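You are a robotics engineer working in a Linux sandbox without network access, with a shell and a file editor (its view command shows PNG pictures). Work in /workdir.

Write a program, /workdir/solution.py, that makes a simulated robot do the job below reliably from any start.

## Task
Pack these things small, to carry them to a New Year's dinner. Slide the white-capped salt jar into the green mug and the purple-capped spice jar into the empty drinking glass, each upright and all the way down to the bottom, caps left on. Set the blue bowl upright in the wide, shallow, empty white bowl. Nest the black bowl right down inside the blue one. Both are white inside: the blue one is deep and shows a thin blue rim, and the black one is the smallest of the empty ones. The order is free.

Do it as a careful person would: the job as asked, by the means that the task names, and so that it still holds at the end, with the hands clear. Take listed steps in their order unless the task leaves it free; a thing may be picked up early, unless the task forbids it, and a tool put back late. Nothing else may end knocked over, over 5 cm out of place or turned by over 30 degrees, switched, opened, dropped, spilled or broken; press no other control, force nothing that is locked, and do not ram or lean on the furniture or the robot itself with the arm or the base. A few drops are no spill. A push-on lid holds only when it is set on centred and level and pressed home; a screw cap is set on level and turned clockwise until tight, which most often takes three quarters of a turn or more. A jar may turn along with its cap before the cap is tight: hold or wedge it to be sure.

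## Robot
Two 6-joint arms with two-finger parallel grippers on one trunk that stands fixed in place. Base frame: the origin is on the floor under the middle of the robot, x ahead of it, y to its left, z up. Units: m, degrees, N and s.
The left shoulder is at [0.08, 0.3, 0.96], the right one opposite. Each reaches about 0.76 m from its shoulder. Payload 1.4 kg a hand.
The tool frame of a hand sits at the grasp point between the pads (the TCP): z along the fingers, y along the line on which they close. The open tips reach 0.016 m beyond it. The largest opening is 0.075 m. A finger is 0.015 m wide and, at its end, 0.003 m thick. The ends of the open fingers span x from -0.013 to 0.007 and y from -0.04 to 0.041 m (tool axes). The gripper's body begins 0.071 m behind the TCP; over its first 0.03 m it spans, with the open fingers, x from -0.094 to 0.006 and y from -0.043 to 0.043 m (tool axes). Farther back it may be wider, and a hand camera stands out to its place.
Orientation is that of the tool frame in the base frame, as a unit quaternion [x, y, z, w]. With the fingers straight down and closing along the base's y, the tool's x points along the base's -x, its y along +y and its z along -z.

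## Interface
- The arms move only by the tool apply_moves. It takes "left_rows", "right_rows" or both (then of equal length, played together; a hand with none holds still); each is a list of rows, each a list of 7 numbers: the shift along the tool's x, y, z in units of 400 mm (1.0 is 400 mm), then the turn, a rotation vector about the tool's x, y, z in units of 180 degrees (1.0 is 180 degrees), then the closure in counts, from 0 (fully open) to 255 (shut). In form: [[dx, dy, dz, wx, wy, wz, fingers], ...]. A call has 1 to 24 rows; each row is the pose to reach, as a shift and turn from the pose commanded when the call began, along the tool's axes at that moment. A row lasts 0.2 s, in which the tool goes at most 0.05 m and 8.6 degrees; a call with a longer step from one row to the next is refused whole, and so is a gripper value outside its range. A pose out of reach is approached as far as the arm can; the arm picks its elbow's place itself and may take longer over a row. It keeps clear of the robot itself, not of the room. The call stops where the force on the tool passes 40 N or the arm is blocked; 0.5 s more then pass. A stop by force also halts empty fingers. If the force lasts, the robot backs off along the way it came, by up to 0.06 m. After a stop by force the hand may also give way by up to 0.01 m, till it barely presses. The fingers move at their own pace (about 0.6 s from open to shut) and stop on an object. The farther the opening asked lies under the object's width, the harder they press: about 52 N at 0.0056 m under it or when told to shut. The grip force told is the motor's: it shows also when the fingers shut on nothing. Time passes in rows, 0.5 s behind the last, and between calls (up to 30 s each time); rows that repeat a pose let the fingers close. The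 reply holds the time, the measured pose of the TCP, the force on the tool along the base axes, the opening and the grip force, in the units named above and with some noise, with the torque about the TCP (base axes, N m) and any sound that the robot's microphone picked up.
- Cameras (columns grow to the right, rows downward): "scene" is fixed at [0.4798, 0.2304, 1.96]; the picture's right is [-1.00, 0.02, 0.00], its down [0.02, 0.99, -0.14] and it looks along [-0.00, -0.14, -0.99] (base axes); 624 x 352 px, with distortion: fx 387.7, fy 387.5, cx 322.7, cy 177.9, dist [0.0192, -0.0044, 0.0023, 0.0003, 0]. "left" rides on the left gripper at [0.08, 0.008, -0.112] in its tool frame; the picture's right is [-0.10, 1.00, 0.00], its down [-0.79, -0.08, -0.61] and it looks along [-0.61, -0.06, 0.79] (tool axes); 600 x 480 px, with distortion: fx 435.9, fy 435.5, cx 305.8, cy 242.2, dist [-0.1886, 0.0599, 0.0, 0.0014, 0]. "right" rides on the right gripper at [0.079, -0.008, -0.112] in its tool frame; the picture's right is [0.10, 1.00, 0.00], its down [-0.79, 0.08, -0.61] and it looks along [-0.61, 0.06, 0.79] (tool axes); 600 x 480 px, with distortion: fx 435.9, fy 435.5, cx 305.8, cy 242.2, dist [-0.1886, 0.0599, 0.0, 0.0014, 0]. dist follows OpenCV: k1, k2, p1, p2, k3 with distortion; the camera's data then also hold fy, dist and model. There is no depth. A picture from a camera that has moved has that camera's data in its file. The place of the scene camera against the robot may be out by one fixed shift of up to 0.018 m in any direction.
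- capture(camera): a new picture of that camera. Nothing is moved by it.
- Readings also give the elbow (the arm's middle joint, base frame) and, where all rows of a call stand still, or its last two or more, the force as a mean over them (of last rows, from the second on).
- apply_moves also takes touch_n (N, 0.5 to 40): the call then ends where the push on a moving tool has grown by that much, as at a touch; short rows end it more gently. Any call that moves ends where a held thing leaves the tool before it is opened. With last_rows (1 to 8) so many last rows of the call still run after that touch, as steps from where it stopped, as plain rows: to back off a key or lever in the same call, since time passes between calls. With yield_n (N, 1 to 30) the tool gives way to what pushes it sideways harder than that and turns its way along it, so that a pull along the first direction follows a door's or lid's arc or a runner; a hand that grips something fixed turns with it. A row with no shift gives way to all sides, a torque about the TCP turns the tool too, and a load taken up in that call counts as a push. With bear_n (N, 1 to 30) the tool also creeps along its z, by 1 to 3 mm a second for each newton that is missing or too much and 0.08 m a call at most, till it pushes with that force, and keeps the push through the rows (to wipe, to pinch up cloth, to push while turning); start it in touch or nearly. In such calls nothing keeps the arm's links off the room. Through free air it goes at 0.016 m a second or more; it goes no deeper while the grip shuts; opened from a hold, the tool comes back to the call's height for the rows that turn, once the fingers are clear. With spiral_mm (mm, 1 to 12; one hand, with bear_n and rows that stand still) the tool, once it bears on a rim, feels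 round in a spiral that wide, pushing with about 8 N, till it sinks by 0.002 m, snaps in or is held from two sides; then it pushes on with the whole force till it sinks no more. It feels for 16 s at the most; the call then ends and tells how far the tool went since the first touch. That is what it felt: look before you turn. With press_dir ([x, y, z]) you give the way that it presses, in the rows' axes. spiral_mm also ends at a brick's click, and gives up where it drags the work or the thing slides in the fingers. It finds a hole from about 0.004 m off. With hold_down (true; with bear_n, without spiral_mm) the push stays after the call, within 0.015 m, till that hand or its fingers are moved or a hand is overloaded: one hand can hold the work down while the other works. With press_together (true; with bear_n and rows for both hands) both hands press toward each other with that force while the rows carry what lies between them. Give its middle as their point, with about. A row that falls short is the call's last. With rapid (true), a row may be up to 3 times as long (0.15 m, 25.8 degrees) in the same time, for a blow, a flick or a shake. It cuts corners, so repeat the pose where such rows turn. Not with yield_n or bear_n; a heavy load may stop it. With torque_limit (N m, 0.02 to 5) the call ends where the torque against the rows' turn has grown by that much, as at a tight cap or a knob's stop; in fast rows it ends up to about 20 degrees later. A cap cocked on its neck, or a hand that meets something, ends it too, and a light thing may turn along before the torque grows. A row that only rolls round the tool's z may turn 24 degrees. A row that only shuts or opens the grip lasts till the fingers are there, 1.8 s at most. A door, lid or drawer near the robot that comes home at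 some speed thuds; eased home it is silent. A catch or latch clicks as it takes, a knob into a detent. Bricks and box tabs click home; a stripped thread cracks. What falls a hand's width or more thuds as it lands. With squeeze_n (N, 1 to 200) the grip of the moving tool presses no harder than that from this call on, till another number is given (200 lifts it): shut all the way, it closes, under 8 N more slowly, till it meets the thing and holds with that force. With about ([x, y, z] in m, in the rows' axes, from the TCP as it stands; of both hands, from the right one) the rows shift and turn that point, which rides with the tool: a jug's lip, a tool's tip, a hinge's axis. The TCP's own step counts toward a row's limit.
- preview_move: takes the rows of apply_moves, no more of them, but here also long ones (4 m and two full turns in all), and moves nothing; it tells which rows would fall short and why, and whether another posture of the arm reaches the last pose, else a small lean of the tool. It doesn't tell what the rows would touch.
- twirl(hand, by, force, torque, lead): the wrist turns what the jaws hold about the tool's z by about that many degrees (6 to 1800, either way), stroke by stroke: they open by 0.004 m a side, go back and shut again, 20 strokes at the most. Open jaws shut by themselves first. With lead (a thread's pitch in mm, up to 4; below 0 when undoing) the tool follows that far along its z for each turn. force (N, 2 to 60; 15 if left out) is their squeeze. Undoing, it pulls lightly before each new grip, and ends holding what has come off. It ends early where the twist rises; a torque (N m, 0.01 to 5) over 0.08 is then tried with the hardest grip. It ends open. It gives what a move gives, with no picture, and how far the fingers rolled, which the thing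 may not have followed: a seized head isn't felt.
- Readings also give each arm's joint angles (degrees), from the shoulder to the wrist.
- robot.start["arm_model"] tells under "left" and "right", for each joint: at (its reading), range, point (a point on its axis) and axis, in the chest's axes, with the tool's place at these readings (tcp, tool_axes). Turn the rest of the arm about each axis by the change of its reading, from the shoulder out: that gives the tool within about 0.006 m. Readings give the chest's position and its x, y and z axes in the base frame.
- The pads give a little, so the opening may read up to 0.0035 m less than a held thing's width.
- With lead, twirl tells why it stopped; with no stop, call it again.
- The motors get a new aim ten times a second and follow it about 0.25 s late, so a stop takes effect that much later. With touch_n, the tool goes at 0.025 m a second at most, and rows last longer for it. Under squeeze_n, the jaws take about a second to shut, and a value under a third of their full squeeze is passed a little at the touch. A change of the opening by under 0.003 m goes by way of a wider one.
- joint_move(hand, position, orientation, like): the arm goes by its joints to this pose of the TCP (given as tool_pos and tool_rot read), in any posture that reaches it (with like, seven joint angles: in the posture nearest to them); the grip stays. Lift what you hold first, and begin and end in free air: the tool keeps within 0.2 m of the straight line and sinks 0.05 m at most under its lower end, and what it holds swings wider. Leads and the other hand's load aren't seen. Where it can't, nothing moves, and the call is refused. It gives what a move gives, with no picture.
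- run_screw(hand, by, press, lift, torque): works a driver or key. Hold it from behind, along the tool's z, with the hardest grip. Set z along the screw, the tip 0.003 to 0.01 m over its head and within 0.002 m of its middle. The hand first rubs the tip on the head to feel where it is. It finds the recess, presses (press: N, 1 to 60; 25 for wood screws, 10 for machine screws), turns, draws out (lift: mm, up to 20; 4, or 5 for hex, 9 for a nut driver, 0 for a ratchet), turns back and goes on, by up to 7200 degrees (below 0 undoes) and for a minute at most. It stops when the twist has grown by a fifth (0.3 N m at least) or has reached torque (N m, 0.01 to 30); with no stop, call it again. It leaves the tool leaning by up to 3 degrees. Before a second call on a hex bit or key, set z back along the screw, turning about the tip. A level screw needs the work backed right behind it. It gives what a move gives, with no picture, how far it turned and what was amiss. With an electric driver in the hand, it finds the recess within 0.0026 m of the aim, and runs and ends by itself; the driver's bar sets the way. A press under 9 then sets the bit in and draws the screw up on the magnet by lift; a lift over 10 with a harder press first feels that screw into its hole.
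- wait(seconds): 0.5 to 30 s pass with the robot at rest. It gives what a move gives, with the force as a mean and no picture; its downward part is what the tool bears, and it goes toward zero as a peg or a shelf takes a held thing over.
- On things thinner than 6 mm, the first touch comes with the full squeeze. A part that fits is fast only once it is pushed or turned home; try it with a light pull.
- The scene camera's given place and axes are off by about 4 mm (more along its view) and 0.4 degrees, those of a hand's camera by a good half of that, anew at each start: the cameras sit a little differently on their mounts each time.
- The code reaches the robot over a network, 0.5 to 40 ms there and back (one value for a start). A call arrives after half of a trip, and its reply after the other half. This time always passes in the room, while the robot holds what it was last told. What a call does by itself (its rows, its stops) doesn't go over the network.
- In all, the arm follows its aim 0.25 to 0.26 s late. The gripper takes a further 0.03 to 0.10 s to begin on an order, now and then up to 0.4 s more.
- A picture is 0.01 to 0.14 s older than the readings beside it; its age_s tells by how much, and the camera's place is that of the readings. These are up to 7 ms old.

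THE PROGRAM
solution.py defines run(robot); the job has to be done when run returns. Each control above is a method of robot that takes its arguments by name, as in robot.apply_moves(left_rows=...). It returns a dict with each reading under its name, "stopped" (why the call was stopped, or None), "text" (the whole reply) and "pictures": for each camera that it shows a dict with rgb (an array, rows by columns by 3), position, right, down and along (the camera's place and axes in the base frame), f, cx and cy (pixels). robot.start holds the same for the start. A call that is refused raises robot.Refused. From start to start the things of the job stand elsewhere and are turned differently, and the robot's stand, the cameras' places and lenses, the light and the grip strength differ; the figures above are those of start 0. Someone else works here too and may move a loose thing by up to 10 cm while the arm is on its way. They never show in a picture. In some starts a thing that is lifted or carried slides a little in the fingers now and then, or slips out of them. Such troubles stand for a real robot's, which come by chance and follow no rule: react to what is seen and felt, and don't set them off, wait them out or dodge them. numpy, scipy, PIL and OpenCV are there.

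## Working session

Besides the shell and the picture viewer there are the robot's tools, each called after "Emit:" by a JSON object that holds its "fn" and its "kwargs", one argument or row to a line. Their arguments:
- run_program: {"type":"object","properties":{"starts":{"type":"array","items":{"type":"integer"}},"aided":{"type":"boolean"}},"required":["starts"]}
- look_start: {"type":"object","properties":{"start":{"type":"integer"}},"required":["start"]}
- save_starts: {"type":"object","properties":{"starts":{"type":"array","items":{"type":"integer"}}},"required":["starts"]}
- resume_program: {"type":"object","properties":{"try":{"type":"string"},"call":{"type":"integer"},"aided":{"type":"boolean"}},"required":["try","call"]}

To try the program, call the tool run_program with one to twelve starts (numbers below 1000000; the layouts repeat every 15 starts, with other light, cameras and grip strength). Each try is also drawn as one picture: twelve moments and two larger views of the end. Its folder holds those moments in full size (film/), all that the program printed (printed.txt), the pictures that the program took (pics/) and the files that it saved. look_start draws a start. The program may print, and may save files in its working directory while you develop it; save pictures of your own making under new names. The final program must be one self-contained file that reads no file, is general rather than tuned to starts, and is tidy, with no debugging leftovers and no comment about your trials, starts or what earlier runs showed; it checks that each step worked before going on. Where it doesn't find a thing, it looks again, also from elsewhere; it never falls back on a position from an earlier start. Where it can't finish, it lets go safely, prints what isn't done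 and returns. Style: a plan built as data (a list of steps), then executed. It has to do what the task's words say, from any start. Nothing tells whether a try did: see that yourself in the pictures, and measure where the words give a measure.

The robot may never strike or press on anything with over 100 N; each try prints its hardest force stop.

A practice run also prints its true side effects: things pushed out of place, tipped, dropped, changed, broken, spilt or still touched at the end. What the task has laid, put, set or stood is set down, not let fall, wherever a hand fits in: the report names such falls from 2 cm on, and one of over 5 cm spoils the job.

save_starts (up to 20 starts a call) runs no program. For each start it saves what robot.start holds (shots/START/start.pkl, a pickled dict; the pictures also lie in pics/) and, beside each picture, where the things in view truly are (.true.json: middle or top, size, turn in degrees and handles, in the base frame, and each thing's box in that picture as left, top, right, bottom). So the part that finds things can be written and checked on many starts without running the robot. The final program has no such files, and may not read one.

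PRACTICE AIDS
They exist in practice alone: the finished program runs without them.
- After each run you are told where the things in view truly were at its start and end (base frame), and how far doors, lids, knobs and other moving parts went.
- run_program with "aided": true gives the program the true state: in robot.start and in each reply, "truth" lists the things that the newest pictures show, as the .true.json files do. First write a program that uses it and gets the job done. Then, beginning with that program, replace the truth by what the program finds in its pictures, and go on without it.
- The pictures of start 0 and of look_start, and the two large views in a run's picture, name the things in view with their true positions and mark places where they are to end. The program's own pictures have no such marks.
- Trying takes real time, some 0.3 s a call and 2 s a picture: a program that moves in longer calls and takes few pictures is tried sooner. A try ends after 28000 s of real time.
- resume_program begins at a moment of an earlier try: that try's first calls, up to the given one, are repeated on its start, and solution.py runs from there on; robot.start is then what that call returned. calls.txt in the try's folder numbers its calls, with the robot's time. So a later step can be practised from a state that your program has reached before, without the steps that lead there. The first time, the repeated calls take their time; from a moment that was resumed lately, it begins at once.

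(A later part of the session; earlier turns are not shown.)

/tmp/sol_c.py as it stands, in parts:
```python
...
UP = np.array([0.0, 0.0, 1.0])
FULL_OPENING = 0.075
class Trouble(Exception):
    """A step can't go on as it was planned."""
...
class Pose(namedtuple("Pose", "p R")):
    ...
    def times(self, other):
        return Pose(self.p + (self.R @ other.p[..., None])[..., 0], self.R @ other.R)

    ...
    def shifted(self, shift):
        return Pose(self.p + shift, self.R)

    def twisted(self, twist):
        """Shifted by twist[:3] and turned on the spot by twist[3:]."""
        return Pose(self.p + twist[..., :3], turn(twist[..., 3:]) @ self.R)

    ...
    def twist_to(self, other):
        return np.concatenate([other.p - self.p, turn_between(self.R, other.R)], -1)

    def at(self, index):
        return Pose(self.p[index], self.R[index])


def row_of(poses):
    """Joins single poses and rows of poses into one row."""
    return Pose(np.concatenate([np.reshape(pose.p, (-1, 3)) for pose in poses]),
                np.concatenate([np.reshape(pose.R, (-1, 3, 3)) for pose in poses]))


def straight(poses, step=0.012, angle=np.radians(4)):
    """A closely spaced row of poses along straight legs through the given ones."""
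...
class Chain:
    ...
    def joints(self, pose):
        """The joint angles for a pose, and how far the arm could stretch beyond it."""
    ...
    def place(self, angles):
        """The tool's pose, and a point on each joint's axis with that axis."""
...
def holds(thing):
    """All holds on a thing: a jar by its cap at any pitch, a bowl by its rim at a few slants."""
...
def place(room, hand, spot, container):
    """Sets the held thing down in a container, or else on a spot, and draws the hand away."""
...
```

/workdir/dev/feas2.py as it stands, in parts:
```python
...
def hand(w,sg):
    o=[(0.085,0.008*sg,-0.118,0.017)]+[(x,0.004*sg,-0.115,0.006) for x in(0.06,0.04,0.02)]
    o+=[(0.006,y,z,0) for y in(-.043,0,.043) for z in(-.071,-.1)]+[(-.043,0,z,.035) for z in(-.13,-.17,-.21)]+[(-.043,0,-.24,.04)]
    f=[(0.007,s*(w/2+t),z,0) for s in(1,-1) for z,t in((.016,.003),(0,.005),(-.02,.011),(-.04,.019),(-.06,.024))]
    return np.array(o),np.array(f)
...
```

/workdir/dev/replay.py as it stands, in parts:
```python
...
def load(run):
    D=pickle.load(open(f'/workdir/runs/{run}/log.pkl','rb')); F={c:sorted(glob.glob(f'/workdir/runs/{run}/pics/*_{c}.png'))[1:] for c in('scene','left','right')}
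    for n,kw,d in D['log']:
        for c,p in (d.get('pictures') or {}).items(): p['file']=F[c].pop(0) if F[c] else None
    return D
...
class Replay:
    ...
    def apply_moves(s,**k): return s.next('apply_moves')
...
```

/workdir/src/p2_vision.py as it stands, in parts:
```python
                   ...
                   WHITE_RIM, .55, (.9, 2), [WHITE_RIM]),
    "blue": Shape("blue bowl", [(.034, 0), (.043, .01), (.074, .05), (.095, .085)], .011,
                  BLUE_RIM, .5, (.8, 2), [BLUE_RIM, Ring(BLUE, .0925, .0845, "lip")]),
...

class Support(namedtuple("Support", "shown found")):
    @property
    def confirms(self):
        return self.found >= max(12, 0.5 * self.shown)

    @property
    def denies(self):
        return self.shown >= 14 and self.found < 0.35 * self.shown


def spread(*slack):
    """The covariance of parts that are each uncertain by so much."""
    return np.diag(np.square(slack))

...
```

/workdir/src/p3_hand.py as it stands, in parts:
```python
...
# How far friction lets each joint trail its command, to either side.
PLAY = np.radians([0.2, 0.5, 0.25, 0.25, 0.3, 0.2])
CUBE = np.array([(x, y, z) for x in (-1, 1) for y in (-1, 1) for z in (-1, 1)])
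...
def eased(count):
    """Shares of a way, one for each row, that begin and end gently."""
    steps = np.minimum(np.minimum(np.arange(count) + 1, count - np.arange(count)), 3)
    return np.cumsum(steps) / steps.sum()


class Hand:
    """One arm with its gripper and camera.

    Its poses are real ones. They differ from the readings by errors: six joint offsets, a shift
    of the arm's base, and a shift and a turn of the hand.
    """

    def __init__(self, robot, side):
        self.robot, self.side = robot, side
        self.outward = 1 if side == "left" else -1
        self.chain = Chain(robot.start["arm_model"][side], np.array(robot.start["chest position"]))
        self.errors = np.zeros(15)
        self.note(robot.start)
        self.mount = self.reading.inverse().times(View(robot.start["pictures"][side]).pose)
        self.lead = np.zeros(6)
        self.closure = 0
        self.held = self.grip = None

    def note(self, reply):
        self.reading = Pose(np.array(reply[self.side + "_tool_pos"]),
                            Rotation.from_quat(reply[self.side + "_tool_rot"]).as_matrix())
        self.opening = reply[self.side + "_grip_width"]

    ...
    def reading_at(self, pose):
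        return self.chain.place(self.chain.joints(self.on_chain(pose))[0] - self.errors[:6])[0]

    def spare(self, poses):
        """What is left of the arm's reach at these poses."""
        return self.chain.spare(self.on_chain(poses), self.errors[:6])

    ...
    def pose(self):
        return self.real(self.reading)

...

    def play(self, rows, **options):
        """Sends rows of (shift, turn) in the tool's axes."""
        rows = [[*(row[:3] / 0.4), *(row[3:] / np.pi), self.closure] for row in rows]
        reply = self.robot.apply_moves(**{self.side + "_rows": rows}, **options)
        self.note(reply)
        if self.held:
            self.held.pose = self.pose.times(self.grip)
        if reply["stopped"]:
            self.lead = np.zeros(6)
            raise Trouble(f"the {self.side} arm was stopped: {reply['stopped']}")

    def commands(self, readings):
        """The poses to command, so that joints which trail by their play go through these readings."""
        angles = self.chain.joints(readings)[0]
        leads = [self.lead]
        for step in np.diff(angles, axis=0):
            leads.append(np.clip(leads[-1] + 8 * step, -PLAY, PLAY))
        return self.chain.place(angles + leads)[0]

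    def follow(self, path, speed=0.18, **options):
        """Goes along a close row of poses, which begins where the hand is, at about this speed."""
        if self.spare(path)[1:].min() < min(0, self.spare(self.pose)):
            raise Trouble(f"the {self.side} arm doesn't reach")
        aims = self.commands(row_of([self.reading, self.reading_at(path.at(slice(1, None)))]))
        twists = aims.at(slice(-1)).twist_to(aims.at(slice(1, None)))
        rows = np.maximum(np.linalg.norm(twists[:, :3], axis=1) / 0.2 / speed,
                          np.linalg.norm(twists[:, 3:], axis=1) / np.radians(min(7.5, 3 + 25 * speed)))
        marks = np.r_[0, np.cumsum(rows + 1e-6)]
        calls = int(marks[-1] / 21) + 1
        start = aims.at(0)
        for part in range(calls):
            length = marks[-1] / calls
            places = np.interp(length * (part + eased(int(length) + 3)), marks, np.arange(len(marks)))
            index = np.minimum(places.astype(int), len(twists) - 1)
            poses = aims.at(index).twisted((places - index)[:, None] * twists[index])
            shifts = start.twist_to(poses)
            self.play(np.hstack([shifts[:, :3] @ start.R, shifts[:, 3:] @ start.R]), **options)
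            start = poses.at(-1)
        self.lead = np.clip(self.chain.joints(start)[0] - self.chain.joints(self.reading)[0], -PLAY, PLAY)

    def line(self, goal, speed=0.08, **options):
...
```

```bash
cd /workdir && ls runs/008_start2 && cut -c1-230 runs/008_start2/debug.txt | sed -n '60,260p' | grep -v capture
```

```text
calls.txt
cases.pkl
debug.txt
film
film.png
log.pkl
look049h.jpg
look049s.jpg
look053h.jpg
look053s.jpg
look061h.jpg
look061s.jpg
look064h.jpg
look064s.jpg
look067h.jpg
look067s.jpg
look071h.jpg
look071s.jpg
look075h.jpg
look075s.jpg
look082h.jpg
look082s.jpg
look087h.jpg
look087s.jpg
look089s.jpg
look092h.jpg
look092s.jpg
look095h.jpg
look095s.jpg
look100h.jpg
look100s.jpg
look103h.jpg
look103s.jpg
look106h.jpg
look106s.jpg
look112h.jpg
look112s.jpg
look116h.jpg
look116s.jpg
look120h.jpg
look120s.jpg
look125h.jpg
look125s.jpg
look127s.jpg
look130h.jpg
look130s.jpg
look134h.jpg
look134s.jpg
look139h.jpg
look139s.jpg
look142h.jpg
look142s.jpg
look145h.jpg
look145s.jpg
look151h.jpg
look151s.jpg
look155h.jpg
look155s.jpg
look162h.jpg
look162s.jpg
look167h.jpg
look167s.jpg
look169s.jpg
look172h.jpg
look172s.jpg
look175h.jpg
look175s.jpg
look183h.jpg
look183s.jpg
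look186h.jpg
look186s.jpg
look189h.jpg
look189s.jpg
look195h.jpg
look195s.jpg
look199h.jpg
look199s.jpg
look206h.jpg
look206s.jpg
look211h.jpg
look211s.jpg
look213s.jpg
pics
printed.txt
solution.py
  r [ 0.02  1.11 -0.27] [0.02 0.04 0.16] whi9/9 blu50/58 mug198/211 sal79/81 pep12/27
  r [ 0.48 -0.1   0.44] [-0.13  0.03  0.07] whi25/25 mug202/209 gla0/10 sal35/51 spi68/77
  r [ 0.42  0.06 -0.75] [-0.15 -0.04  0.01] whi89/89 blu40/45 mug73/90 sal56/58 spi6/8 pep3/11
  r [-0.26 -0.21  0.05] [-0.07  0.07 -0.07] whi102/111 bla94/94 mug94/104 gla6/21 sal38/38 spi62/74
MOVE spice left merit 25 pitch 69.0 glass [0.63 0.27 0.93]
== pick
  #47 l n22 t87 d[   1.28 -573.13  157.51] p[ 696.8  130.9 1050.5] F[-12.4, 5.0, -3.3] w75.0 g0.1   
LOOK moved=set() white[-2.8  0.8  1.3] blue[-2.2 -0.5  0.6] black[-4.2  0.5  0.2] mug[-0.7  1.1  0.5] glass[-4.1  0.9 -0.1] salt[-1.9  0.  -0.6] spice[-4.   0.6 -0.3]
     hand corr [ 1.56  2.23 -0.38] [0.06 0.02 0.19] whi83/85 blu55/73 bla2/5 mug31/45 sal30/30 pep28/28 || whi0/1 spi144/156
  #50 l n4 t89 d[-15.48  -3.14  -7.23] p[ 698.5  127.6 1057.7] F[0.0, 0.9, -0.9] w75.0 g0.0   
    settled [-1.2  2.5 -2.4] [0.5 0.6 0.3]
  #51 l n6 t91 d[35.69  5.9  12.65] p[ 698.5  131.3 1018.7] F[-1.1, 0.4, -0.3] w75.0 g0.0   
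LOOK moved=set() white[-2.8  0.8  1.3] blue[-2.1 -0.5  0.5] black[-4.2  0.5  0.2] mug[-0.6  1.4  0.5] glass[-3.6  0.8 -0.1] salt[-2.   0.1 -0.6] spice[-3.8  1.1 -0.2]
     hand corr [ 0.44 -0.88  0.27] [-0.08 -0.07 -0.05] whi83/85 blu55/73 bla0/3 mug31/45 gla17/17 sal30/30 spi6/10 pep28/28 || spi86/118
  #54 l n3 t92 d[ 7.29 -0.06  1.76] p[ 697.9  131.  1011.1] F[6.9, -2.1, 1.2] w75.0 g0.1   
    settled [-0.6  0.4 -0. ] [-0.   0.2  0.2]
  #55 l n3 t93 d[10.2   0.26  3.97] p[ 698.3  131.3 1008.3] F[7.1, -3.4, 0.6] w75.0 g0.0   
  #56 l n3 t94 d[ 4.15 -0.14 -0.49] p[ 697.1  131.4 1001.9] F[2.2, -0.8, 0.5] w75.0 g0.0   
  #57 l n3 t96 d[-6.43  0.29 -2.41] p[695.6 132.2 999.8] F[-2.6, 0.7, -3.3] w75.0 g0.1   
  #58 l n3 t97 d[-7.   -0.98 -0.06] p[ 698.4  130.8 1009.2] F[10.1, -4.2, 0.9] w75.0 g0.1   
    settled [-1.1  0.6 -4.1] [0.2 0.5 0.3]
  #59 l n2 t98 d[0. 0. 0.] p[ 698.5  130.9 1008.9] F[3.4, -1.1, -0.3] w37.5 g55.5 {'squeeze_n': 50}  
LOOK moved=set() white[-2.8  0.8  1.4] blue[-2.2 -0.5  0.5] black[-4.2  0.5  0.2] mug[-0.7  1.4  0.5] glass[-3.4  0.6 -0.1] salt[-2.1  0.1 -0.6] spice[-2.9  1.9  0.1]tilt0.7/1
     hand corr [-0.02 -0.26 -0.14] [ 0.    0.01 -0.02] grip corr [3.3  0.36 0.66] [ 0.18 -0.11 -0.29] whi83/85 blu54/73 bla0/1 mug30/45 gla20/20 sal30/30 spi3/3 pep28/28 || spi65/103
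  #62 l n7 t100 d[-35.18  -1.64 -13.52] p[ 694.   130.5 1051.2] F[-8.3, 3.6, -3.8] w37.5 g55.1   
LOOK moved=set() white[-2.8  0.8  1.4] blue[-2.1 -0.5  0.5] black[-4.3  0.4  0.2] mug[-0.7  1.5  0.5] glass[-3.4  0.6 -0.1] salt[-2.1  0.1 -0.6] spice[-6.3 -0.3 -1.2]tilt4.3/2
     hand corr [-0.05 -0.42  0.37] [-0.02 -0.04 -0.03] grip corr [ 2.8   0.44 -4.51] [-0.06  3.35 -0.07] whi83/85 blu55/73 bla2/5 mug31/45 sal30/30 spi0/3 pep28/28 || whi0/1 spi72/101
== place
  #65 l n11 t104 d[-50.5  139.47 -95.07] p[ 628.9  269.5 1122.3] F[7.0, 0.4, 1.5] w37.5 g55.2   
LOOK moved=set() white[-2.8  0.7  1.4] blue[-2.2 -0.5  0.4] black[-3.8  0.9  0.3] mug[-0.4  1.7  0.4] glass[-3.1  1.1 -0.1] salt[-2.1  0.1 -0.6] spice[-4.6  3.6 -2.2]tilt1.0/3
     hand corr [ 0.12 -0.09 -0.41] [-0.01  0.05 -0.09] grip corr [-0.95  0.34  1.69] [-0.22 -1.28  0.48] whi83/85 blu54/73 bla43/49 mug30/45 gla27/38 sal30/30 spi3/3 pep28/28 || mug23/29 spi66/102
  #68 l n3 t105 d[3.98 4.16 3.11] p[ 627.2  271.1 1126.2] F[-4.8, -0.3, -4.5] w37.5 g54.7   
  #69 l n3 t106 d[-2.12 -2.19  2.35] p[ 629.6  269.3 1127.8] F[-9.1, -0.3, -5.9] w37.5 g54.8   
    settled [-0.6  1.3 -0.3] [0.1 0.3 0.1]
LOOK moved=set() white[-2.8  0.8  1.4] blue[-2.1 -0.5  0.4] black[-3.6  1.   0.3] mug[-0.6  1.5  0.4] glass[-2.8  1.3 -0.1] salt[-2.1  0.1 -0.6] spice[-5.2  1.5 -3.3]tilt0.4/2
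     hand corr [0.27 0.01 0.69] [-0.02 -0.08  0.03] grip corr [ 0.78  0.36 -1.57] [-0.15  0.46  0.23] whi83/85 blu55/73 bla42/49 mug31/45 gla26/39 sal30/30 spi2/4 pep28/28 || mug21/26 spi63/100
  #72 l n7 t108 d[36.27  1.65 10.63] p[ 629.4  271.2 1095.5] F[-0.2, -1.3, 1.9] w37.5 g54.7   
  #73 l n7 t110 d[36.02 -3.23 14.  ] p[ 631.4  269.6 1056.7] F[5.1, -0.1, 1.8] w37.5 g55.1   
LOOK moved=set() white[-2.8  0.8  1.4] blue[-2.2 -0.5  0.3] black[-3.4  0.9  0.4] mug[-0.9  1.3  0.4] glass[-2.9  1.2 -0.1] salt[-2.1  0.1 -0.6] spice[-4.9  3.9 -1.9]tilt1.8/2
     hand corr [0.6  0.25 1.22] [ 0.08 -0.22  0.11] grip corr [ 1.81  0.88 -2.64] [-0.43  1.7   0.44] whi83/85 blu55/73 bla42/49 mug31/45 gla14/29 sal30/30 spi1/1 pep28/28 || mug41/41 spi60/101
  #76 l n4 t112 d[30.27  0.87  6.64] p[ 629.9  272.  1025.2] F[-3.7, -1.3, -0.7] w37.5 g55.1   
  #77 l n3 t113 d[-8.57 -2.85 -1.45] p[ 630.4  270.9 1026.4] F[5.5, 0.2, 0.4] w37.5 g55.4   
  #78 l n3 t114 d[-6.05 -0.08 -1.22] p[ 630.6  269.5 1025. ] F[-4.2, 0.2, -3.5] w37.5 g55.2   
  #79 l n3 t116 d[-3.86  1.16 -3.81] p[ 628.9  271.2 1026. ] F[-1.9, 0.2, -3.8] w37.5 g54.8   
    settled [ 0.6 -1.   3.5] [ 0.1 -0.5 -0.2]
  #80 l n10 t118 d[0. 0. 0.] p[ 630.8  272.4 1019.2] F[-2.0, -1.1, 3.0] w37.5 g54.5 {'bear_n': 2}  
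LOOK moved={'glass'} white[-2.8  0.8  1.4] blue[-2.1 -0.5  0.3] black[-3.3  1.   0.4] mug[-0.5  1.6  0.3] glass[-2.9  1.2 -0.1] salt[-2.1  0.1 -0.6] spice[-4.8  5.  -0.8]tilt5.3/5
     hand corr [ 0.12 -1.    1.22] [-0.01 -0.17 -0.19] grip corr [-2.29 -1.12  2.56] [ 0.19 -3.63 -0.92] whi83/85 blu54/73 bla42/49 mug30/45 gla4/22 sal30/30 pep28/28 || mug38/41 spi63/99
  #83 l n2 t120 d[0. 0. 0.] p[ 631.2  271.2 1020.2] F[0.7, 0.1, 1.9] w45.3 g0.0   
  #84 l n6 t121 d[-23.98   0.52  -6.32] p[ 631.7  271.1 1028.3] F[-1.1, -0.8, -1.9] w45.3 g0.2   
  #85 l n2 t123 d[0. 0. 0.] p[ 631.7  271.4 1028.4] F[0.7, -0.8, -3.1] w75.0 g0.1   
LOOK moved={'spice', 'glass'} white[-2.8  0.8  1.4] blue[-2.1 -0.4  0.3] black[-3.4  1.   0.4] mug[-0.7  1.4  0.4] glass[-2.9  1.2 -0.1] salt[-2.1  0.1 -0.6] spice[-1.8  0.7 -0.1]
     hand corr [-0.16 -0.29 -0.86] [-0.04  0.12  0.04] whi83/85 blu54/73 bla42/49 mug32/45 gla6/18 sal30/30 spi24/24 pep28/28 || mug38/40 spi79/116
  #88 l n16 t127 d[ -13.18  -68.74 -469.57] p[ 220.4  462.8 1167.9] F[2.3, -1.3, -3.4] w75.0 g0.1   
LOOK moved=set() white[-2.8  0.8  1.4] blue[-2.1 -0.5  0.3] black[-3.3  0.8  0.4] mug[-0.7  1.4  0.4] glass[-1.7  0.5 -0.1] salt[-2.1  0.1 -0.6] spice[-2.5  0.7 -0.1]
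     whi83/85 blu54/73 bla41/49 mug29/45 gla27/48 sal30/30 spi26/26 pep28/28
MOVE blue right merit 25 pitch 31.0 white [ 0.49 -0.1   0.92]
== pick
  #90 r n12 t130 d[ 34.23 231.37 148.17] p[ 438.  -352.9 1039.6] F[-0.4, -0.5, 2.0] w75.0 g0.1   
LOOK moved=set() white[-2.8  0.8  1.4] blue[-2.2 -0.4  0.3] black[-3.4  0.9  0.5] mug[-0.6  1.4  0.4] glass[-1.8  0.4 -0.1] salt[-2.1  0.1 -0.6] spice[-2.6  0.8 -0.1]
     hand corr [ 0.   -1.03  0.27] [-0.13 -0.14 -0.09] whi83/85 blu47/61 bla41/49 mug30/45 gla26/48 sal30/30 spi26/26 pep28/28 || blu78/97
    settled [ 0.5 -0.  -1. ] [ 0.4  0.2 -0.3]
  #93 r n5 t132 d[ -3.16 -17.    29.67] p[ 439.7 -353.8 1005.3] F[-0.3, 0.1, 2.3] w75.0 g0.0   
LOOK moved=set() white[-2.8  0.7  1.4] blue[-2.4 -0.4  0.3] black[-3.4  0.9  0.5] mug[-0.6  1.6  0.4] glass[-2.   0.4 -0.1] salt[-2.1  0.1 -0.6] spice[-2.6  0.8 -0.1]
     hand corr [ 0.25 -0.64 -0.35] [ 0.14  0.05 -0.11] whi83/85 blu49/61 bla41/49 mug29/45 gla30/48 sal30/30 spi26/26 pep28/28 || blu61/83
  #96 r n3 t134 d[ 0.96 -5.21  4.3 ] p[ 438.2 -351.9  993.9] F[2.8, -2.0, 1.3] w75.0 g0.1   
    settled [ 0.  -0.5  1.1] [ 0.1 -0.3 -0.2]
  #97 r n3 t135 d[-1.18 -1.92  3.88] p[ 438.3 -352.4  990. ] F[2.1, -0.2, 1.7] w75.0 g0.0   
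    settled [-0.  0. -1.] [-0.3 -0.1 -0. ]
  #98 r n2 t136 d[0. 0. 0.] p[ 440.1 -351.9  991.1] F[2.4, 0.2, 2.2] w12.1 g54.7 {'squeeze_n': 50}  
LOOK moved=set() white[-2.8  0.7  1.5] blue[-1.6 -2.5 -3.4]tilt1.4/2 black[-3.4  0.9  0.5] mug[-0.7  1.4  0.3] glass[-2.   0.4 -0.1] salt[-2.1  0.1 -0.6] spice[-2.8  0.7 -0.1]
     hand corr [1.04 0.76 0.47] [-0.01 -0.12  0.1 ] grip corr [-4.8  -3.31  4.55] [ 0.46  2.8  -7.95] whi83/85 blu53/62 bla41/49 mug30/45 gla30/48 sal30/30 spi26/26 pep28/28 || blu36/68
  #101 r n7 t138 d[ -0.88  20.87 -37.69] p[ 420.9 -351.8 1013.4] F[-6.9, 3.9, -7.5] w11.8 g55.0   
LOOK moved=set() white[-2.8  0.7  1.5] blue[-1.1 -1.7  3.6]tilt8.8/13 black[-3.4  0.9  0.5] mug[-0.7  1.4  0.3] glass[-2.   0.4 -0.1] salt[-2.1  0.1 -0.6] spice[-2.7  0.9 -0.1]
     hand corr [-0.44  0.18 -1.11] [0.05 0.17 0.01] grip corr [-0.75 -2.57 -3.08] [ 1.41 -1.4  -0.88] whi83/85 blu45/61 bla41/49 mug30/45 gla29/48 sal30/30 spi26/26 pep28/28 || blu8/68
== place
  #104 r n13 t142 d[226.8  -28.07 -48.24] p[ 403.4 -136.6 1040.5] F[-2.6, -2.9, -7.1] w11.8 g55.0   
LOOK moved=set() white[-2.5  1.3  1.5] blue[-2.2  6.3  6.2]tilt4.7/12 black[-3.4  0.9  0.6] mug[-0.7  1.   0.5] glass[-2.   0.4 -0.1] salt[-2.   0.2 -0.7] spice[-2.8  0.9 -0.1]
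     hand corr [-0.43 -0.45 -0.84] [-0.1   0.18 -0.02] grip corr [ 4.35  1.3  -0.97] [-0.86  1.79  0.1 ] whi56/59 blu29/58 bla42/49 mug30/45 gla29/48 sal30/30 spi26/26 pep28/28 || whi17/23 blu11/68 mug78/79 sal17/17
  #107 r n4 t144 d[ 0.56 24.14 -8.67] p[ 418.9 -131.1 1056.7] F[-4.7, -1.1, -7.9] w11.8 g54.6   
  #108 r n3 t145 d[ 4.86  2.68 -6.24] p[ 419.  -128.3 1059.2] F[4.8, 1.7, -2.8] w11.8 g54.5   
  #109 r n3 t146 d[-1.85  0.33 -3.3 ] p[ 419.7 -129.1 1062.1] F[1.0, -0.3, -6.1] w11.8 g54.7   
  #110 r n3 t147 d[ 1.31 -2.1  -1.66] p[ 418.7 -129.4 1063.3] F[2.8, -0.1, -3.3] w11.8 g55.3   
    settled [-0.4 -0.   0.1] [0.2 0.2 0. ]
LOOK moved=set() white[-2.8  1.5  1.5] blue[ 0.2 -1.9  4.1]tilt4.5/8 black[-3.4  0.9  0.6] mug[-0.8  1.   0.5] glass[-2.   0.3 -0.1] salt[-2.1  0.1 -0.7] spice[-2.7  0.9 -0.1]
     hand corr [-0.22  0.06 -0.35] [0.01 0.09 0.03] grip corr [-10.53  -2.73   1.28] [ 1.61 -4.85  0.25] whi28/40 blu46/62 bla41/49 mug30/45 gla29/48 sal30/30 spi26/26 pep28/28 || whi20/31 blu15/76 mug19/23
  #113 r n5 t149 d[11.74 -8.62 17.46] p[ 415.3 -116.7 1042.4] F[7.3, 1.5, 0.4] w11.8 g55.4   
  #114 r n5 t150 d[ -2.33 -10.76  14.78] p[ 415.5 -115.5 1023.9] F[6.9, 1.8, -1.5] w11.8 g55.0   
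LOOK moved=set() white[-3.1  1.3  1.5] blue[-0.2 -1.9  0.8]tilt1.1/9 black[-3.4  0.8  0.6] mug[-0.8  1.2  0.6] glass[-2.   0.3 -0.1] salt[-2.3 -0.1 -0.7] spice[-2.7  0.9 -0.1]
     hand corr [-0.24  0.11 -0.36] [-0.06  0.03  0.1 ] grip corr [-0.01 -1.53  2.03] [1.05 0.13 0.09] whi35/53 blu46/61 bla41/49 mug30/45 gla29/48 sal30/30 spi26/26 pep28/28 || whi22/28 blu12/88 mug94/109 sal3/4
  #117 r n3 t152 d[-3.63 -8.23  6.94] p[ 414.  -116.6 1011.4] F[6.5, 2.6, -2.4] w11.8 g54.9   
    settled [-0.8 -1.3  1.5] [-0.1 -0.4  0.2]
  #118 r n10 t155 d[0. 0. 0.] p[ 419.2 -113.5 1002.4] F[1.6, 0.1, -1.6] w11.8 g55.0 {'bear_n': 2}  
LOOK moved=set() white[-3.6  0.8  1.5] blue[ 0.6 -1.9 -0.3]tilt1.6/7 black[-3.4  0.8  0.7] mug[-1.   0.9  0.4] glass[-1.9  0.4 -0.1] salt[-2.2  0.1 -0.7] spice[-2.8  0.7 -0.1]
     hand corr [-0.15 -0.28 -0.03] [-0.03 -0.04  0.05] grip corr [-0.53 -0.09  0.55] [ 0.66 -0.48 -0.12] whi48/66 blu45/61 bla41/49 mug31/45 gla26/48 sal30/30 spi26/26 pep28/28 || whi20/28 blu13/87 mug97/112
  #121 r n2 t156 d[0. 0. 0.] p[ 428.4 -107.4 1013.8] F[-2.8, -1.9, -0.1] w16.7 g0.4   
  #122 r n8 t158 d[  2.31   0.7  -41.59] p[ 405.  -118.5 1041.8] F[1.9, 1.6, -4.6] w15.2 g7.2   
  #123 r n2 t160 d[0. 0. 0.] p[ 409.9 -115.8 1055. ] F[1.6, 0.6, -1.1] w75.0 g0.0   
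LOOK moved={'blue'} white[-2.9  1.1  1.5] blue[21.4  0.8 -5.5]tilt0.0/23 black[-3.4  0.8  0.7] mug[-0.9  0.4  0.4] glass[-1.9  0.4 -0.1] salt[-2.   0.2 -0.7] spice[-2.6  0.9 -0.1]
     hand corr [-0.27  1.11  1.51] [ 0.16 -0.17  0.17] whi55/69 blu11/61 bla41/49 mug30/45 gla29/48 sal30/30 spi26/26 pep28/28 || whi19/30 blu5/108 mug88/88 sal18/18
  #126 r n13 t164 d[-245.45 -107.81 -299.12] p[ 222.  -458.5 1156.7] F[0.9, -1.1, -0.1] w75.0 g0.0   
LOOK moved={'blue'} white[-2.7  1.   1.5] blue[  3.4  -2.4 -15.5]tilt0.0/23 black[-3.3  0.6  0.7] mug[-0.8  0.9  0.4] glass[-1.9  0.5 -0.1] salt[-2.1  0.1 -0.7] spice[-2.7  0.5 -0.1]
     whi67/79 blu44/72 bla40/49 mug30/45 gla27/48 sal30/30 spi26/26 pep28/28
MOVE black left merit 23 pitch 46.0 blue [ 0.48 -0.1   0.93]
== pick
  #128 l n15 t168 d[ 148.93 -372.71   53.76] p[ 433.3  153.7 1031.7] F[3.1, 0.4, 3.0] w75.0 g0.0   
LOOK moved=set() white[-2.6  1.4  1.2] blue[  3.3  -2.3 -15.5]tilt0.0/23 black[-3.   0.2  0.1] mug[-1.1  0.5  0.7] glass[-1.7  1.1  0.2] salt[-2.1  0.1 -0.7] spice[-2.7  0.7 -0.1]
     hand corr [-0.28  0.71 -0.66] [0.21 0.2  0.06] whi67/79 blu44/72 bla27/28 mug30/45 gla27/48 sal30/30 spi26/26 pep28/28 || whi24/24 blu0/32 bla57/87 mug36/43 gla32/59 sal0/2 spi45/89
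  #131 l n3 t169 d[ 1.38 -3.28  3.16] p[ 433.9  150.5 1027.5] F[0.6, 0.7, 2.0] w75.0 g0.1   
    settled [-0.3  0.5  0.4] [-0.2 -0.2  0.2]
  #132 l n5 t171 d[24.99 -4.28 23.86] p[433.7 151.8 993.3] F[0.0, -0.6, 2.3] w75.0 g0.0   
LOOK moved=set() white[-2.8  1.4  0.8] blue[  3.3  -2.3 -15.5]tilt0.0/23 black[-3.1  0.7 -0.3] mug[-0.9  1.   0.7] glass[-1.7  0.7  0.2] salt[-2.1  0.1 -0.7] spice[-2.7  0.5  0. ]
     hand corr [ 0.05 -0.27 -0.29] [ 0.1   0.16 -0.07] whi68/81 blu44/72 bla28/31 mug30/45 gla27/48 sal30/30 spi26/26 pep28/28 || whi13/13 bla71/88 mug24/24 spi24/32
  #135 l n3 t172 d[ 8.49 -3.16  7.62] p[433.4 151.7 981.3] F[-0.9, 0.0, 1.2] w75.0 g0.1   
    settled [0.  0.  2.5] [-0.1 -0.3 -0.1]
  #136 l n3 t173 d[ 1.19 -0.26  0.86] p[433.3 151.2 977.3] F[4.2, -2.5, 2.8] w75.0 g0.1   
    settled [0.2 0.5 0.5] [ 0.1 -0.1  0.2]
  #137 l n2 t175 d[0. 0. 0.] p[432.6 152.3 975.3] F[0.0, -0.5, 1.0] w9.6 g55.1 {'squeeze_n': 50}  
LOOK moved=set() white[-2.6  1.2  1.1] blue[  3.3  -2.3 -15.5]tilt0.0/23 black[-3.9  2.2  1.5]tilt1.9/2 mug[-0.7  1.5  0.5] glass[-1.9  0.4  0.2] salt[-2.1  0.1 -0.7] spice[-2.8  0.5  0. ]
     hand corr [-0.46 -0.85  0.6 ] [-0.05 -0.07 -0.16] grip corr [-0.13  3.49 -5.77] [ 44.53 -11.39  45.8 ] whi66/79 blu44/72 bla26/30 mug30/45 gla30/48 sal30/30 spi26/26 pep28/28 || whi45/45 bla0/15 mug32/33 sal0/2 spi16/16
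  #140 l n8 t177 d[-39.4   12.76 -37.55] p[ 423.7  154.2 1007.6] F[-0.9, 0.1, -5.5] w9.6 g55.0   
LOOK moved=set() white[-2.8  1.   1.2] blue[  3.4  -1.8 -15.5]tilt0.0/23 black[-3.5  1.9  2.5]tilt4.9/3 mug[-0.5  1.7  0.5] glass[-1.9  0.1  0.2] salt[-2.2  0.  -0.7] spice[-2.5  0.4  0. ]
     hand corr [-0.85 -0.18 -0.71] [-0.02  0.16 -0.09] grip corr [ 0.01  0.23 -0.29] [-0.08 -0.28 -0.51] whi67/80 blu44/72 bla26/30 mug31/45 gla29/48 sal30/30 spi26/26 pep28/28 || whi57/61 blu3/47 bla0/15 mug22/24 gla9/27 sal12/29
== place
  #143 l n15 t181 d[-143.12 -235.71  -25.12] p[ 400.8 -103.9 1080.9] F[-2.0, 2.8, -4.1] w9.6 g54.9   
LOOK moved=set() white[-2.5  0.9  1.2] blue[  3.3  -3.  -15.5]tilt0.0/23 black[-2.5  1.2  6.1]tilt2.0/1 mug[-0.6  1.5  0.5] glass[-2.   0.1  0.2] salt[-2.3  0.1 -0.8] spice[-2.8  0.4  0. ]
     hand corr [-1.03 -0.02  2.22] [-0.21 -0.2  -0.06] grip corr [1.16 0.63 1.64] [-0.21 -0.34  0.01] whi60/63 blu26/43 bla32/45 mug30/45 gla28/48 sal30/30 spi26/26 pep28/28 || blu6/30 bla0/16 sal15/52 pep0/26
  #146 l n9 t184 d[-22.87   3.88  31.9 ] p[ 408.6 -145.7 1070.8] F[3.8, -3.6, 0.5] w4.0 g55.6   
  #147 l n3 t185 d[-5.09  8.32 -8.25] p[ 410.9 -143.4 1070.7] F[8.2, -10.4, 1.8] w4.0 g54.5   
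  #148 l n3 t186 d[-6.23  4.13 -8.32] p[ 410.6 -139.2 1076.9] F[4.9, -5.9, -1.8] w4.0 g55.0   
  #149 l n3 t187 d[-2.72 -0.07 -2.34] p[ 409.7 -139.2 1078.4] F[1.7, -1.3, -4.8] w4.0 g55.3   
    settled [ 0.9 -0.4  2.8] [-0.3 -0.2 -0.3]
LOOK moved={'blue'} white[-2.4  0.7  1.3] blue[-1.8  1.8 -6.5] black[ 2.7  4.  20.9]tilt9.6/12 mug[-0.7  1.4  0.5] glass[-2.   0.1  0.2] salt[-2.2  0.1 -0.8] spice[-2.6  0.8  0. ]
     hand corr [ 0.49  0.78 -1.78] [0.2  0.1  0.08] grip corr [-4.   -2.16  3.15] [ 1.5  -0.57  0.52] whi50/64 blu24/46 bla26/45 mug29/45 gla29/48 sal30/30 spi26/26 pep28/28 || whi1/1 blu2/59 bla1/17 mug0/60 sal0/45 pep0/26
  #152 l n8 t190 d[33.76  1.28 24.57] p[ 418.3 -133.9 1058.5] F[-1.7, 0.7, -3.1] w4.0 g55.0   
  #153 l n8 t192 d[32.26 -8.4  25.11] p[ 423.1 -137.5 1024.9] F[-1.2, 0.9, -2.8] w4.0 g55.0   
LOOK moved=set() white[-1.7  1.1  1.3] blue[-2.3  1.1 -6.5] black[ 4.1 -0.5 19.2]tilt7.8/9 mug[-0.6  1.4  0.5] glass[-1.9  0.2  0.2] salt[-2.1  0.1 -0.8] spice[-2.8  0.7  0. ]
     hand corr [-0.99  0.09 -2.02] [0.2  0.26 0.01] grip corr [-5.25 -0.98  2.24] [ 0.84 -3.62 -0.35] whi48/68 blu25/55 bla27/42 mug29/45 gla28/48 sal30/30 spi26/26 pep28/28 || whi19/20 blu1/36 bla1/17 mug17/17 sal0/42 pep16/26
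  #156 l n4 t193 d[23.5  -4.5  15.78] p[ 424.9 -140.1 1015.4] F[-7.9, 7.7, -2.6] w4.0 g55.4   
  #157 l n4 t195 d[21.23 -3.68  9.67] p[ 426.3 -140.6 1012.4] F[-5.7, 3.7, 1.7] w4.0 g55.1   
  #158 l n4 t196 d[19.59 -5.26  6.63] p[ 425.9 -140.7 1010.6] F[-1.1, -2.7, 7.0] w4.0 g54.7   
  #159 l n4 t197 d[18.28 -4.49  5.6 ] p[ 425.3 -140.3 1009.5] F[-0.8, -3.7, 9.8] w4.0 g54.7   
    settled [ -4.8   6.5 -16.2] [2.5 2.8 0.3]
  #160 l n10 t200 d[0. 0. 0.] p[ 425.6 -140.4 1009.7] F[-0.1, -6.9, 10.6] w4.0 g55.2 {'bear_n': 2}  
LOOK moved=set() white[-1.8  0.7  1.2] blue[-3.2  1.  -6.5] black[-2.6  0.  13.8]tilt1.0/3 mug[-0.7  1.4  0.5] glass[-2.   0.1  0.2] salt[-1.9  0.2 -0.4] spice[-2.7  0.8  0. ]
     hand corr [ 0.72 -0.79  1.66] [-0.25 -0.2  -0.06] grip corr [ 5.7  -3.59 -5.23] [ 1.27  3.28 -1.31] whi46/66 blu24/54 bla42/42 mug29/45 gla29/48 sal30/30 spi26/26 pep28/28 || whi20/24 blu1/31 bla3/15 sal32/38 pep18/26
  #163 l n2 t202 d[0. 0. 0.] p[ 428.8 -133.3  999.7] F[-1.2, -0.5, 5.7] w13.9 g0.0   
```

View /workdir/start0/pics/000_scene.png

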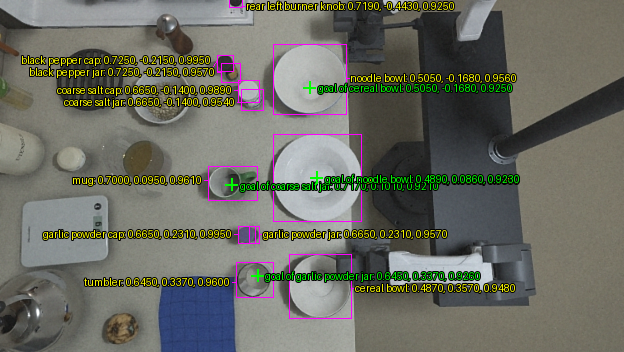

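```bash
cd /workdir && cp -r src dev/src_bak1 && python3 - <<'EOF'
import re
p='src/p3_hand.py'; s=open(p).read()
s=s.replace("PLAY = np.radians([0.2, 0.5, 0.25, 0.25, 0.3, 0.2])","PLAY = np.radians([0.2, 0.5, 0.35, 0.35, 0.3, 0.2])")
s=s.replace('''    of the arm's base, and a shift and a turn of the hand.
    """
''','''    of the arm's base, and a shift and a turn of the hand. The joints are soft: they trail their
    command by lead, through friction, and by sag, through load.
    """
''')
s=s.replace('''        self.lead = np.zeros(6)
        self.closure = 0
        self.held = self.grip = None
''','''        self.lead = self.sag = self.empty_sag = np.zeros(6)
        self.closure = 0
        # The held thing, its pose in tool axes, and the look of a jar when it was taken.
        self.held = self.grip = self.imprint = None
        # The poses by which the hand gets out of a narrow place.
        self.way_out = []
''')
i=s.index("    def play(self, rows, **options):")
s=s[:i]+'''    def play(self, rows, **options):
        """Sends rows of (shift, turn) in the tool's axes."""
        rows = [[*(row[:3] / 0.4), *(row[3:] / np.pi), self.closure] for row in rows]
        try:
            reply = self.robot.apply_moves(**{self.side + "_rows": rows}, **options)
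        except self.robot.Refused as refusal:
            raise Trouble(f"the {self.side} arm's move was refused: {refusal}") from refusal
        self.note(reply)
        if self.held:
            self.held.pose = self.pose.times(self.grip)
        if reply["stopped"]:
            self.lead = self.sag = np.zeros(6)
            raise Trouble(f"the {self.side} arm was stopped: {reply['stopped']}")

    def commands(self, path, sag):
        """The poses to command for a path, along which the joints' sag changes to this one."""
        angles = self.chain.joints(row_of([self.reading, self.reading_at(path.at(slice(1, None)))]))[0]
        leads = [self.lead]
        for step in np.diff(angles, axis=0):
            leads.append(np.clip(leads[-1] + 4 * step, -PLAY, PLAY))
        return self.chain.place(angles + leads + np.linspace(self.sag, sag, len(angles)))[0]

    def follow(self, path, speed, unloading=False):
        """Goes along a close row of poses, which begins where the hand is, at about this speed.

        When unloading, the arm ceases on the way to bear what it holds.
        """
        if self.spare(path)[1:].min() < min(0, self.spare(self.pose) - 0.001):
            raise Trouble(f"the {self.side} arm doesn't reach")
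        sag = self.empty_sag if unloading else self.sag
        aims = self.commands(path, sag)
        twists = aims.at(slice(-1)).twist_to(aims.at(slice(1, None)))
        rows = np.maximum(np.linalg.norm(twists[:, :3], axis=1) / 0.2 / speed,
                          np.linalg.norm(twists[:, 3:], axis=1) / np.radians(min(7.5, 1 + 35 * speed)))
        marks = np.r_[0, np.cumsum(rows + 1e-6)]
        calls = int(marks[-1] / 21) + 1
        start = aims.at(0)
        for part in range(calls):
            length = marks[-1] / calls
            places = np.interp(length * (part + eased(int(length) + 3)), marks, np.arange(len(marks)))
            index = np.minimum(places.astype(int), len(twists) - 1)
            poses = aims.at(index).twisted((places - index)[:, None] * twists[index])
            shifts = start.twist_to(poses)
            self.play(np.hstack([shifts[:, :3] @ start.R, shifts[:, 3:] @ start.R]))
            start = poses.at(-1)
        trail = self.chain.joints(start)[0] - self.chain.joints(self.reading)[0]
        self.lead = np.clip(trail - sag, -PLAY, PLAY)
        self.sag = trail - self.lead

    def through(self, *poses, speed=0.06, unloading=False):
        self.follow(straight([self.pose, *poses]), speed, unloading)

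    def settle(self, goal, within=0.0025):
        """Goes to a goal in free air, and corrects for the soft joints."""
        for _ in range(3):
            miss = self.pose.twist_to(goal)
            if np.linalg.norm(miss[:3]) < within and np.linalg.norm(miss[3:]) < 10 * within:
                break
            self.through(goal)

    def set_down(self, goal):
        """Lowers what the hand holds onto a support, and takes the strain out of the arm."""
        self.through(goal.shifted(-0.005 * UP), speed=0.025, unloading=True)
        self.through(self.pose, speed=0.025, unloading=True)

    def back_out(self):
        """Leaves a narrow place by the way it came."""
        poses, self.way_out = self.way_out, []
        if poses:
            self.through(*poses, speed=0.05)
            self.settle(poses[-1], 0.006)

    def set_opening(self, opening, **options):
        self.closure = float(np.clip(255 * (1 - opening / FULL_OPENING), 0, 255))
        self.play(np.zeros((2, 6)), **options)
'''
open(p,'w').write(s)

p='src/p2_vision.py'; s=open(p).read()
s=s.replace("(.095, .085)], .011,","(.095, .085)], .018,")
s=s.replace('''class Support(namedtuple("Support", "shown found")):
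    @property
    def confirms(self):
        return self.found >= max(12, 0.5 * self.shown)

    @property
    def denies(self):
        return self.shown >= 14 and self.found < 0.35 * self.shown
''','''class Support(namedtuple("Support", "shown found")):
    @property
    def share(self):
        return self.found / max(self.shown, 24)

    @property
    def confirms(self):
        return self.share >= 0.5

    @property
    def denies(self):
        return self.shown >= 16 and self.found < 0.22 * self.shown
''')
open(p,'w').write(s)
EOF
cat dev/common.py dev/replay.py dev/fake2.py dev/t_plan.py dev/t_det.py
```

```text
import sys,pickle,json,time,glob
sys.path.insert(0,'/workdir/dev')
from vis0 import truth_rims,dots,grid
exec(''.join(open(f).read() for f in sorted(glob.glob('/workdir/src/p*.py'))))
np.set_printoptions(linewidth=220,suppress=True,precision=2)
class Stub:
    def __init__(s,start): s.start=start
def shot(s):
    S=pickle.load(open(f'/workdir/shots/{s}/start.pkl','rb')); S['truth']=json.load(open(f'/workdir/shots/{s}/pics/000_scene.true.json'))['things']; return S
def draw(view,things,sc=1):
    im=view.rgb.copy(); im[view.free==0]=im[view.free==0]*0.6+[60,0,0]; im=cv2.resize(im.clip(0,255).astype(np.uint8),None,fx=sc,fy=sc,interpolation=cv2.INTER_CUBIC)
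    for t in things:
        for e in t.samples(view):
            px,n=view.edge_pixels(e); o,f=view.edge_offsets(e.cue,px,n,3); f&=np.abs(o)<1.3; sh=view.shows(px)
            [cv2.circle(im,tuple(((p+.5)*sc-.5).round().astype(int).tolist()),2 if sc==1 else 1,(0,255,0) if ok else (255,0,0),-1) for p,ok in zip(px[sh],f[sh])]
    return im[...,::-1]
import replay
class Cam:
    def __init__(s,D): s.D=D; s.start=D['start']; s.call=0
    def capture(s,camera):
        for c in (s.call,s.call-1):
            if camera in s.D['log'][c-1][2].get('pictures',{}): return {'pictures':{camera:replay.pic(s.D,c)[1]}}
def cases(run):
    """Yields (case, room, hand) with the room as it was after each look."""
    D=replay.load(run); cam=Cam(D); room=Room(cam)
    for c in pickle.load(open(f'/workdir/runs/{run}/cases.pkl','rb')):
        cam.call=c['call']; room.scene_pose=Pose(*c['scene']); room.edge=c['edge']; room.things={k:Thing(k,Pose(*p)) for k,p in c['things'].items()}
        for h in room.hands:
            s=c['hands'][h.side]; h.errors=s['errors'].copy(); h.mount=Pose(*s['mount']); h.reading=Pose(*s['reading']); h.opening=s['opening']; h.held=None
        yield c,room,next((h for h in room.hands if h.side==c['side']),None)
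MID=dict(blue=.0425,white=.0225,black=.034,glass=.046,salt=.04,spice=.043,mug=.0475)
def miss(t,c): return (t.foot+MID[t.name]*t.axis-c['truth'][t.name][0])*1e3
"""Loads a try's log with its pictures put back in."""
import pickle,glob,cv2,os
def load(run):
    D=pickle.load(open(f'/workdir/runs/{run}/log.pkl','rb')); F={c:sorted(glob.glob(f'/workdir/runs/{run}/pics/*_{c}.png'))[1:] for c in('scene','left','right')}
    for n,kw,d in D['log']:
        for c,p in (d.get('pictures') or {}).items(): p['file']=F[c].pop(0) if F[c] else None
    return D
def pic(D,call):
    (c,p),=D['log'][call-1][2]['pictures'].items(); p=dict(p); p['rgb']=cv2.imread(p['file'])[...,::-1]; return c,p
if __name__=='__main__':
    import sys; D=load(sys.argv[1]); print(' '.join(pic(D,int(c))[1]['file'] for c in sys.argv[2:]))
class End(BaseException): pass
class Replay:
    class Refused(Exception): pass
    def __init__(s,run,upto=10**9): s.D=load(run); s.start=s.D['start']; s.i=0; s.upto=min(upto,len(s.D['log']))
    def next(s,name):
        if s.i>=s.upto: raise End()
        n,kw,d=s.D['log'][s.i]; s.i+=1
        if n!=name: print('replay differs at',s.i,n,name); raise End()
        if n=='capture': c,p=pic(s.D,s.i); d={**d,'pictures':{c:p}}
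        return d
    def apply_moves(s,**k): return s.next('apply_moves')
    def capture(s,**k): return s.next('capture')
    def wait(s,**k): return s.next('wait')
def rerun(run,upto=10**9,src=None):
    """Runs a try's own program on its log; returns its globals and the Room."""
    os.makedirs('/tmp/rp',exist_ok=True); os.chdir('/tmp/rp'); G={}
    exec(compile(open(src or f'/workdir/runs/{run}/solution.py').read(),'sol','exec'),G); rooms=[]; init=G['Room'].__init__
    def grab(self,*a): rooms.append(self); init(self,*a)
    G['Room'].__init__=grab
    try: G['run'](Replay(run,upto))
    except End: pass
    return G,rooms[0]
"""Stand-in with perfect kinematics; pictures are the start's. Catches crashes and row-limit errors."""
exec(open('/workdir/dev/common.py').read())
import os,runpy
class Fake:
    replay=1
    class Refused(Exception): pass
    def __init__(s,n):
        s.start=shot(n); s.d=dict(s.start); s.H={a:Hand(Stub(s.start),a) for a in('left','right')}
    def apply_moves(s,left_rows=None,right_rows=None,**kw):
        d=dict(s.d)
        for a,rows in(('left',left_rows),('right',right_rows)):
            if not rows: continue
            P0=Pose(np.array(d[a+'_tool_pos']),Rotation.from_quat(d[a+'_tool_rot']).as_matrix()); assert len(rows)<=24,len(rows); last=P0
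            for r in rows:
                r=np.array(r); P=P0.times(Pose(r[:3]*0.4,turn(r[3:6]*np.pi))); tw=last.twist_to(P); last=P
                assert np.linalg.norm(tw[:3])<=0.05 and np.degrees(np.linalg.norm(tw[3:]))<=8.6,tw
                if s.H[a].spare(P)<0: print('SHORT',a,P.p,s.H[a].spare(P))
            d[a+'_tool_pos']=list(P.p); d[a+'_tool_rot']=list(Rotation.from_matrix(P.R).as_quat()); d[a+'_grip_width']=0.075*(1-r[6]/255)
        s.d=d; return dict(d)
    def capture(s,camera): return dict(s.d)
    def wait(s,seconds): return dict(s.d)
os.chdir('/tmp')
for n in sys.argv[1:]: runpy.run_path('/workdir/solution.py')['run'](Fake(int(n)))
exec(open('/workdir/dev/common.py').read())
def world(s):
    S=shot(s); r=Room(Stub(S))
    for k,(c,_) in truth_rims(S['truth']).items(): r.things[k]=Thing.standing(k,[c[0],c[1],COUNTER])
    m=[t for t in S['truth'] if t['name']=='mug'][0]; r.handle=Thing.standing('handle',r.things['mug'].foot+0.06*level(np.radians(m['yaw'])))
    r.things['pepper']=Thing.standing('pepper',r.things['salt'].foot+[.06,-.075,0]); r.edge=r.things['salt'].foot[0]-0.265
    r.bowl_places=[copy(r.things[k]) for k in('blue','black')]; return r
def pitch(h): return np.degrees(np.arccos(-h.R[2,2]))
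if __name__=='__main__':
  for s in map(int,sys.argv[1:]):
    r=world(s); o=''; t0=time.time()
    for a,b in(('spice','glass'),('blue','white'),('black','blue'),('salt','mug')):
        for leg in range(2):
            t=r.things[a]; m=next_move(r,t,r.things[b]); o+=f" | {a} {m.hand.side[0]} {m.merit*1e3:.0f}"+(f" p{pitch(m.hold):.0f} h{hang(t,m.hold,m.container)*1e3:.0f}" if t.is_jar else '')+('' if m.container else f' via{m.foot[:2]}')
            r.things[a]=Thing.standing(a,m.foot)
            if m.container: break
    print(s,o,f'{time.time()-t0:.0f}s',flush=True)
exec(open('/workdir/dev/common.py').read())
ims=[]
for s in range(20):
    S=shot(s); rims=truth_rims(S['truth']); v=View(S['pictures']['scene']); hs=[Hand(Stub(S),a) for a in('left','right')]
    for h in hs: h.cover(v)
    T={}; o=''
    for k in SHAPES:
        if k=='handle': continue
        t=find(v,k,T.values())
        if t is None: o+=f' NO-{k}'; continue
        T[k]=t
    fit([v],STILL,list(T.values()),[spread(.02,.02,.0005,.002,.002,.001)]*len(T),(4,3,2))
    d=np.array([t.top-rims[k][0] for k,t in T.items() if k in rims]); m=np.median(d,0)
    h=handle_of(v,T['mug']); tm=[t for t in S['truth'] if t['name']=='mug'][0]
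    dh=np.degrees(heading_of(h.foot-T['mug'].foot)-heading_of(np.array(tm['handles'][0])-rims['mug'][0])); dh=(dh+180)%360-180
    print(s,'shift',m*1e3,'max',(np.abs(d-m).max()*1e3).round(1),'handle',dh.round(),'edge',round(counter_edge(v,list(T.values()))-m[0],3),[tuple(map(int,v.support(t))) for t in T.values()],o)
    if s in(3,5,12,13): ims.append(draw(v,T.values()))
cv2.imwrite('/workdir/view/m.png',grid(ims,2))
```

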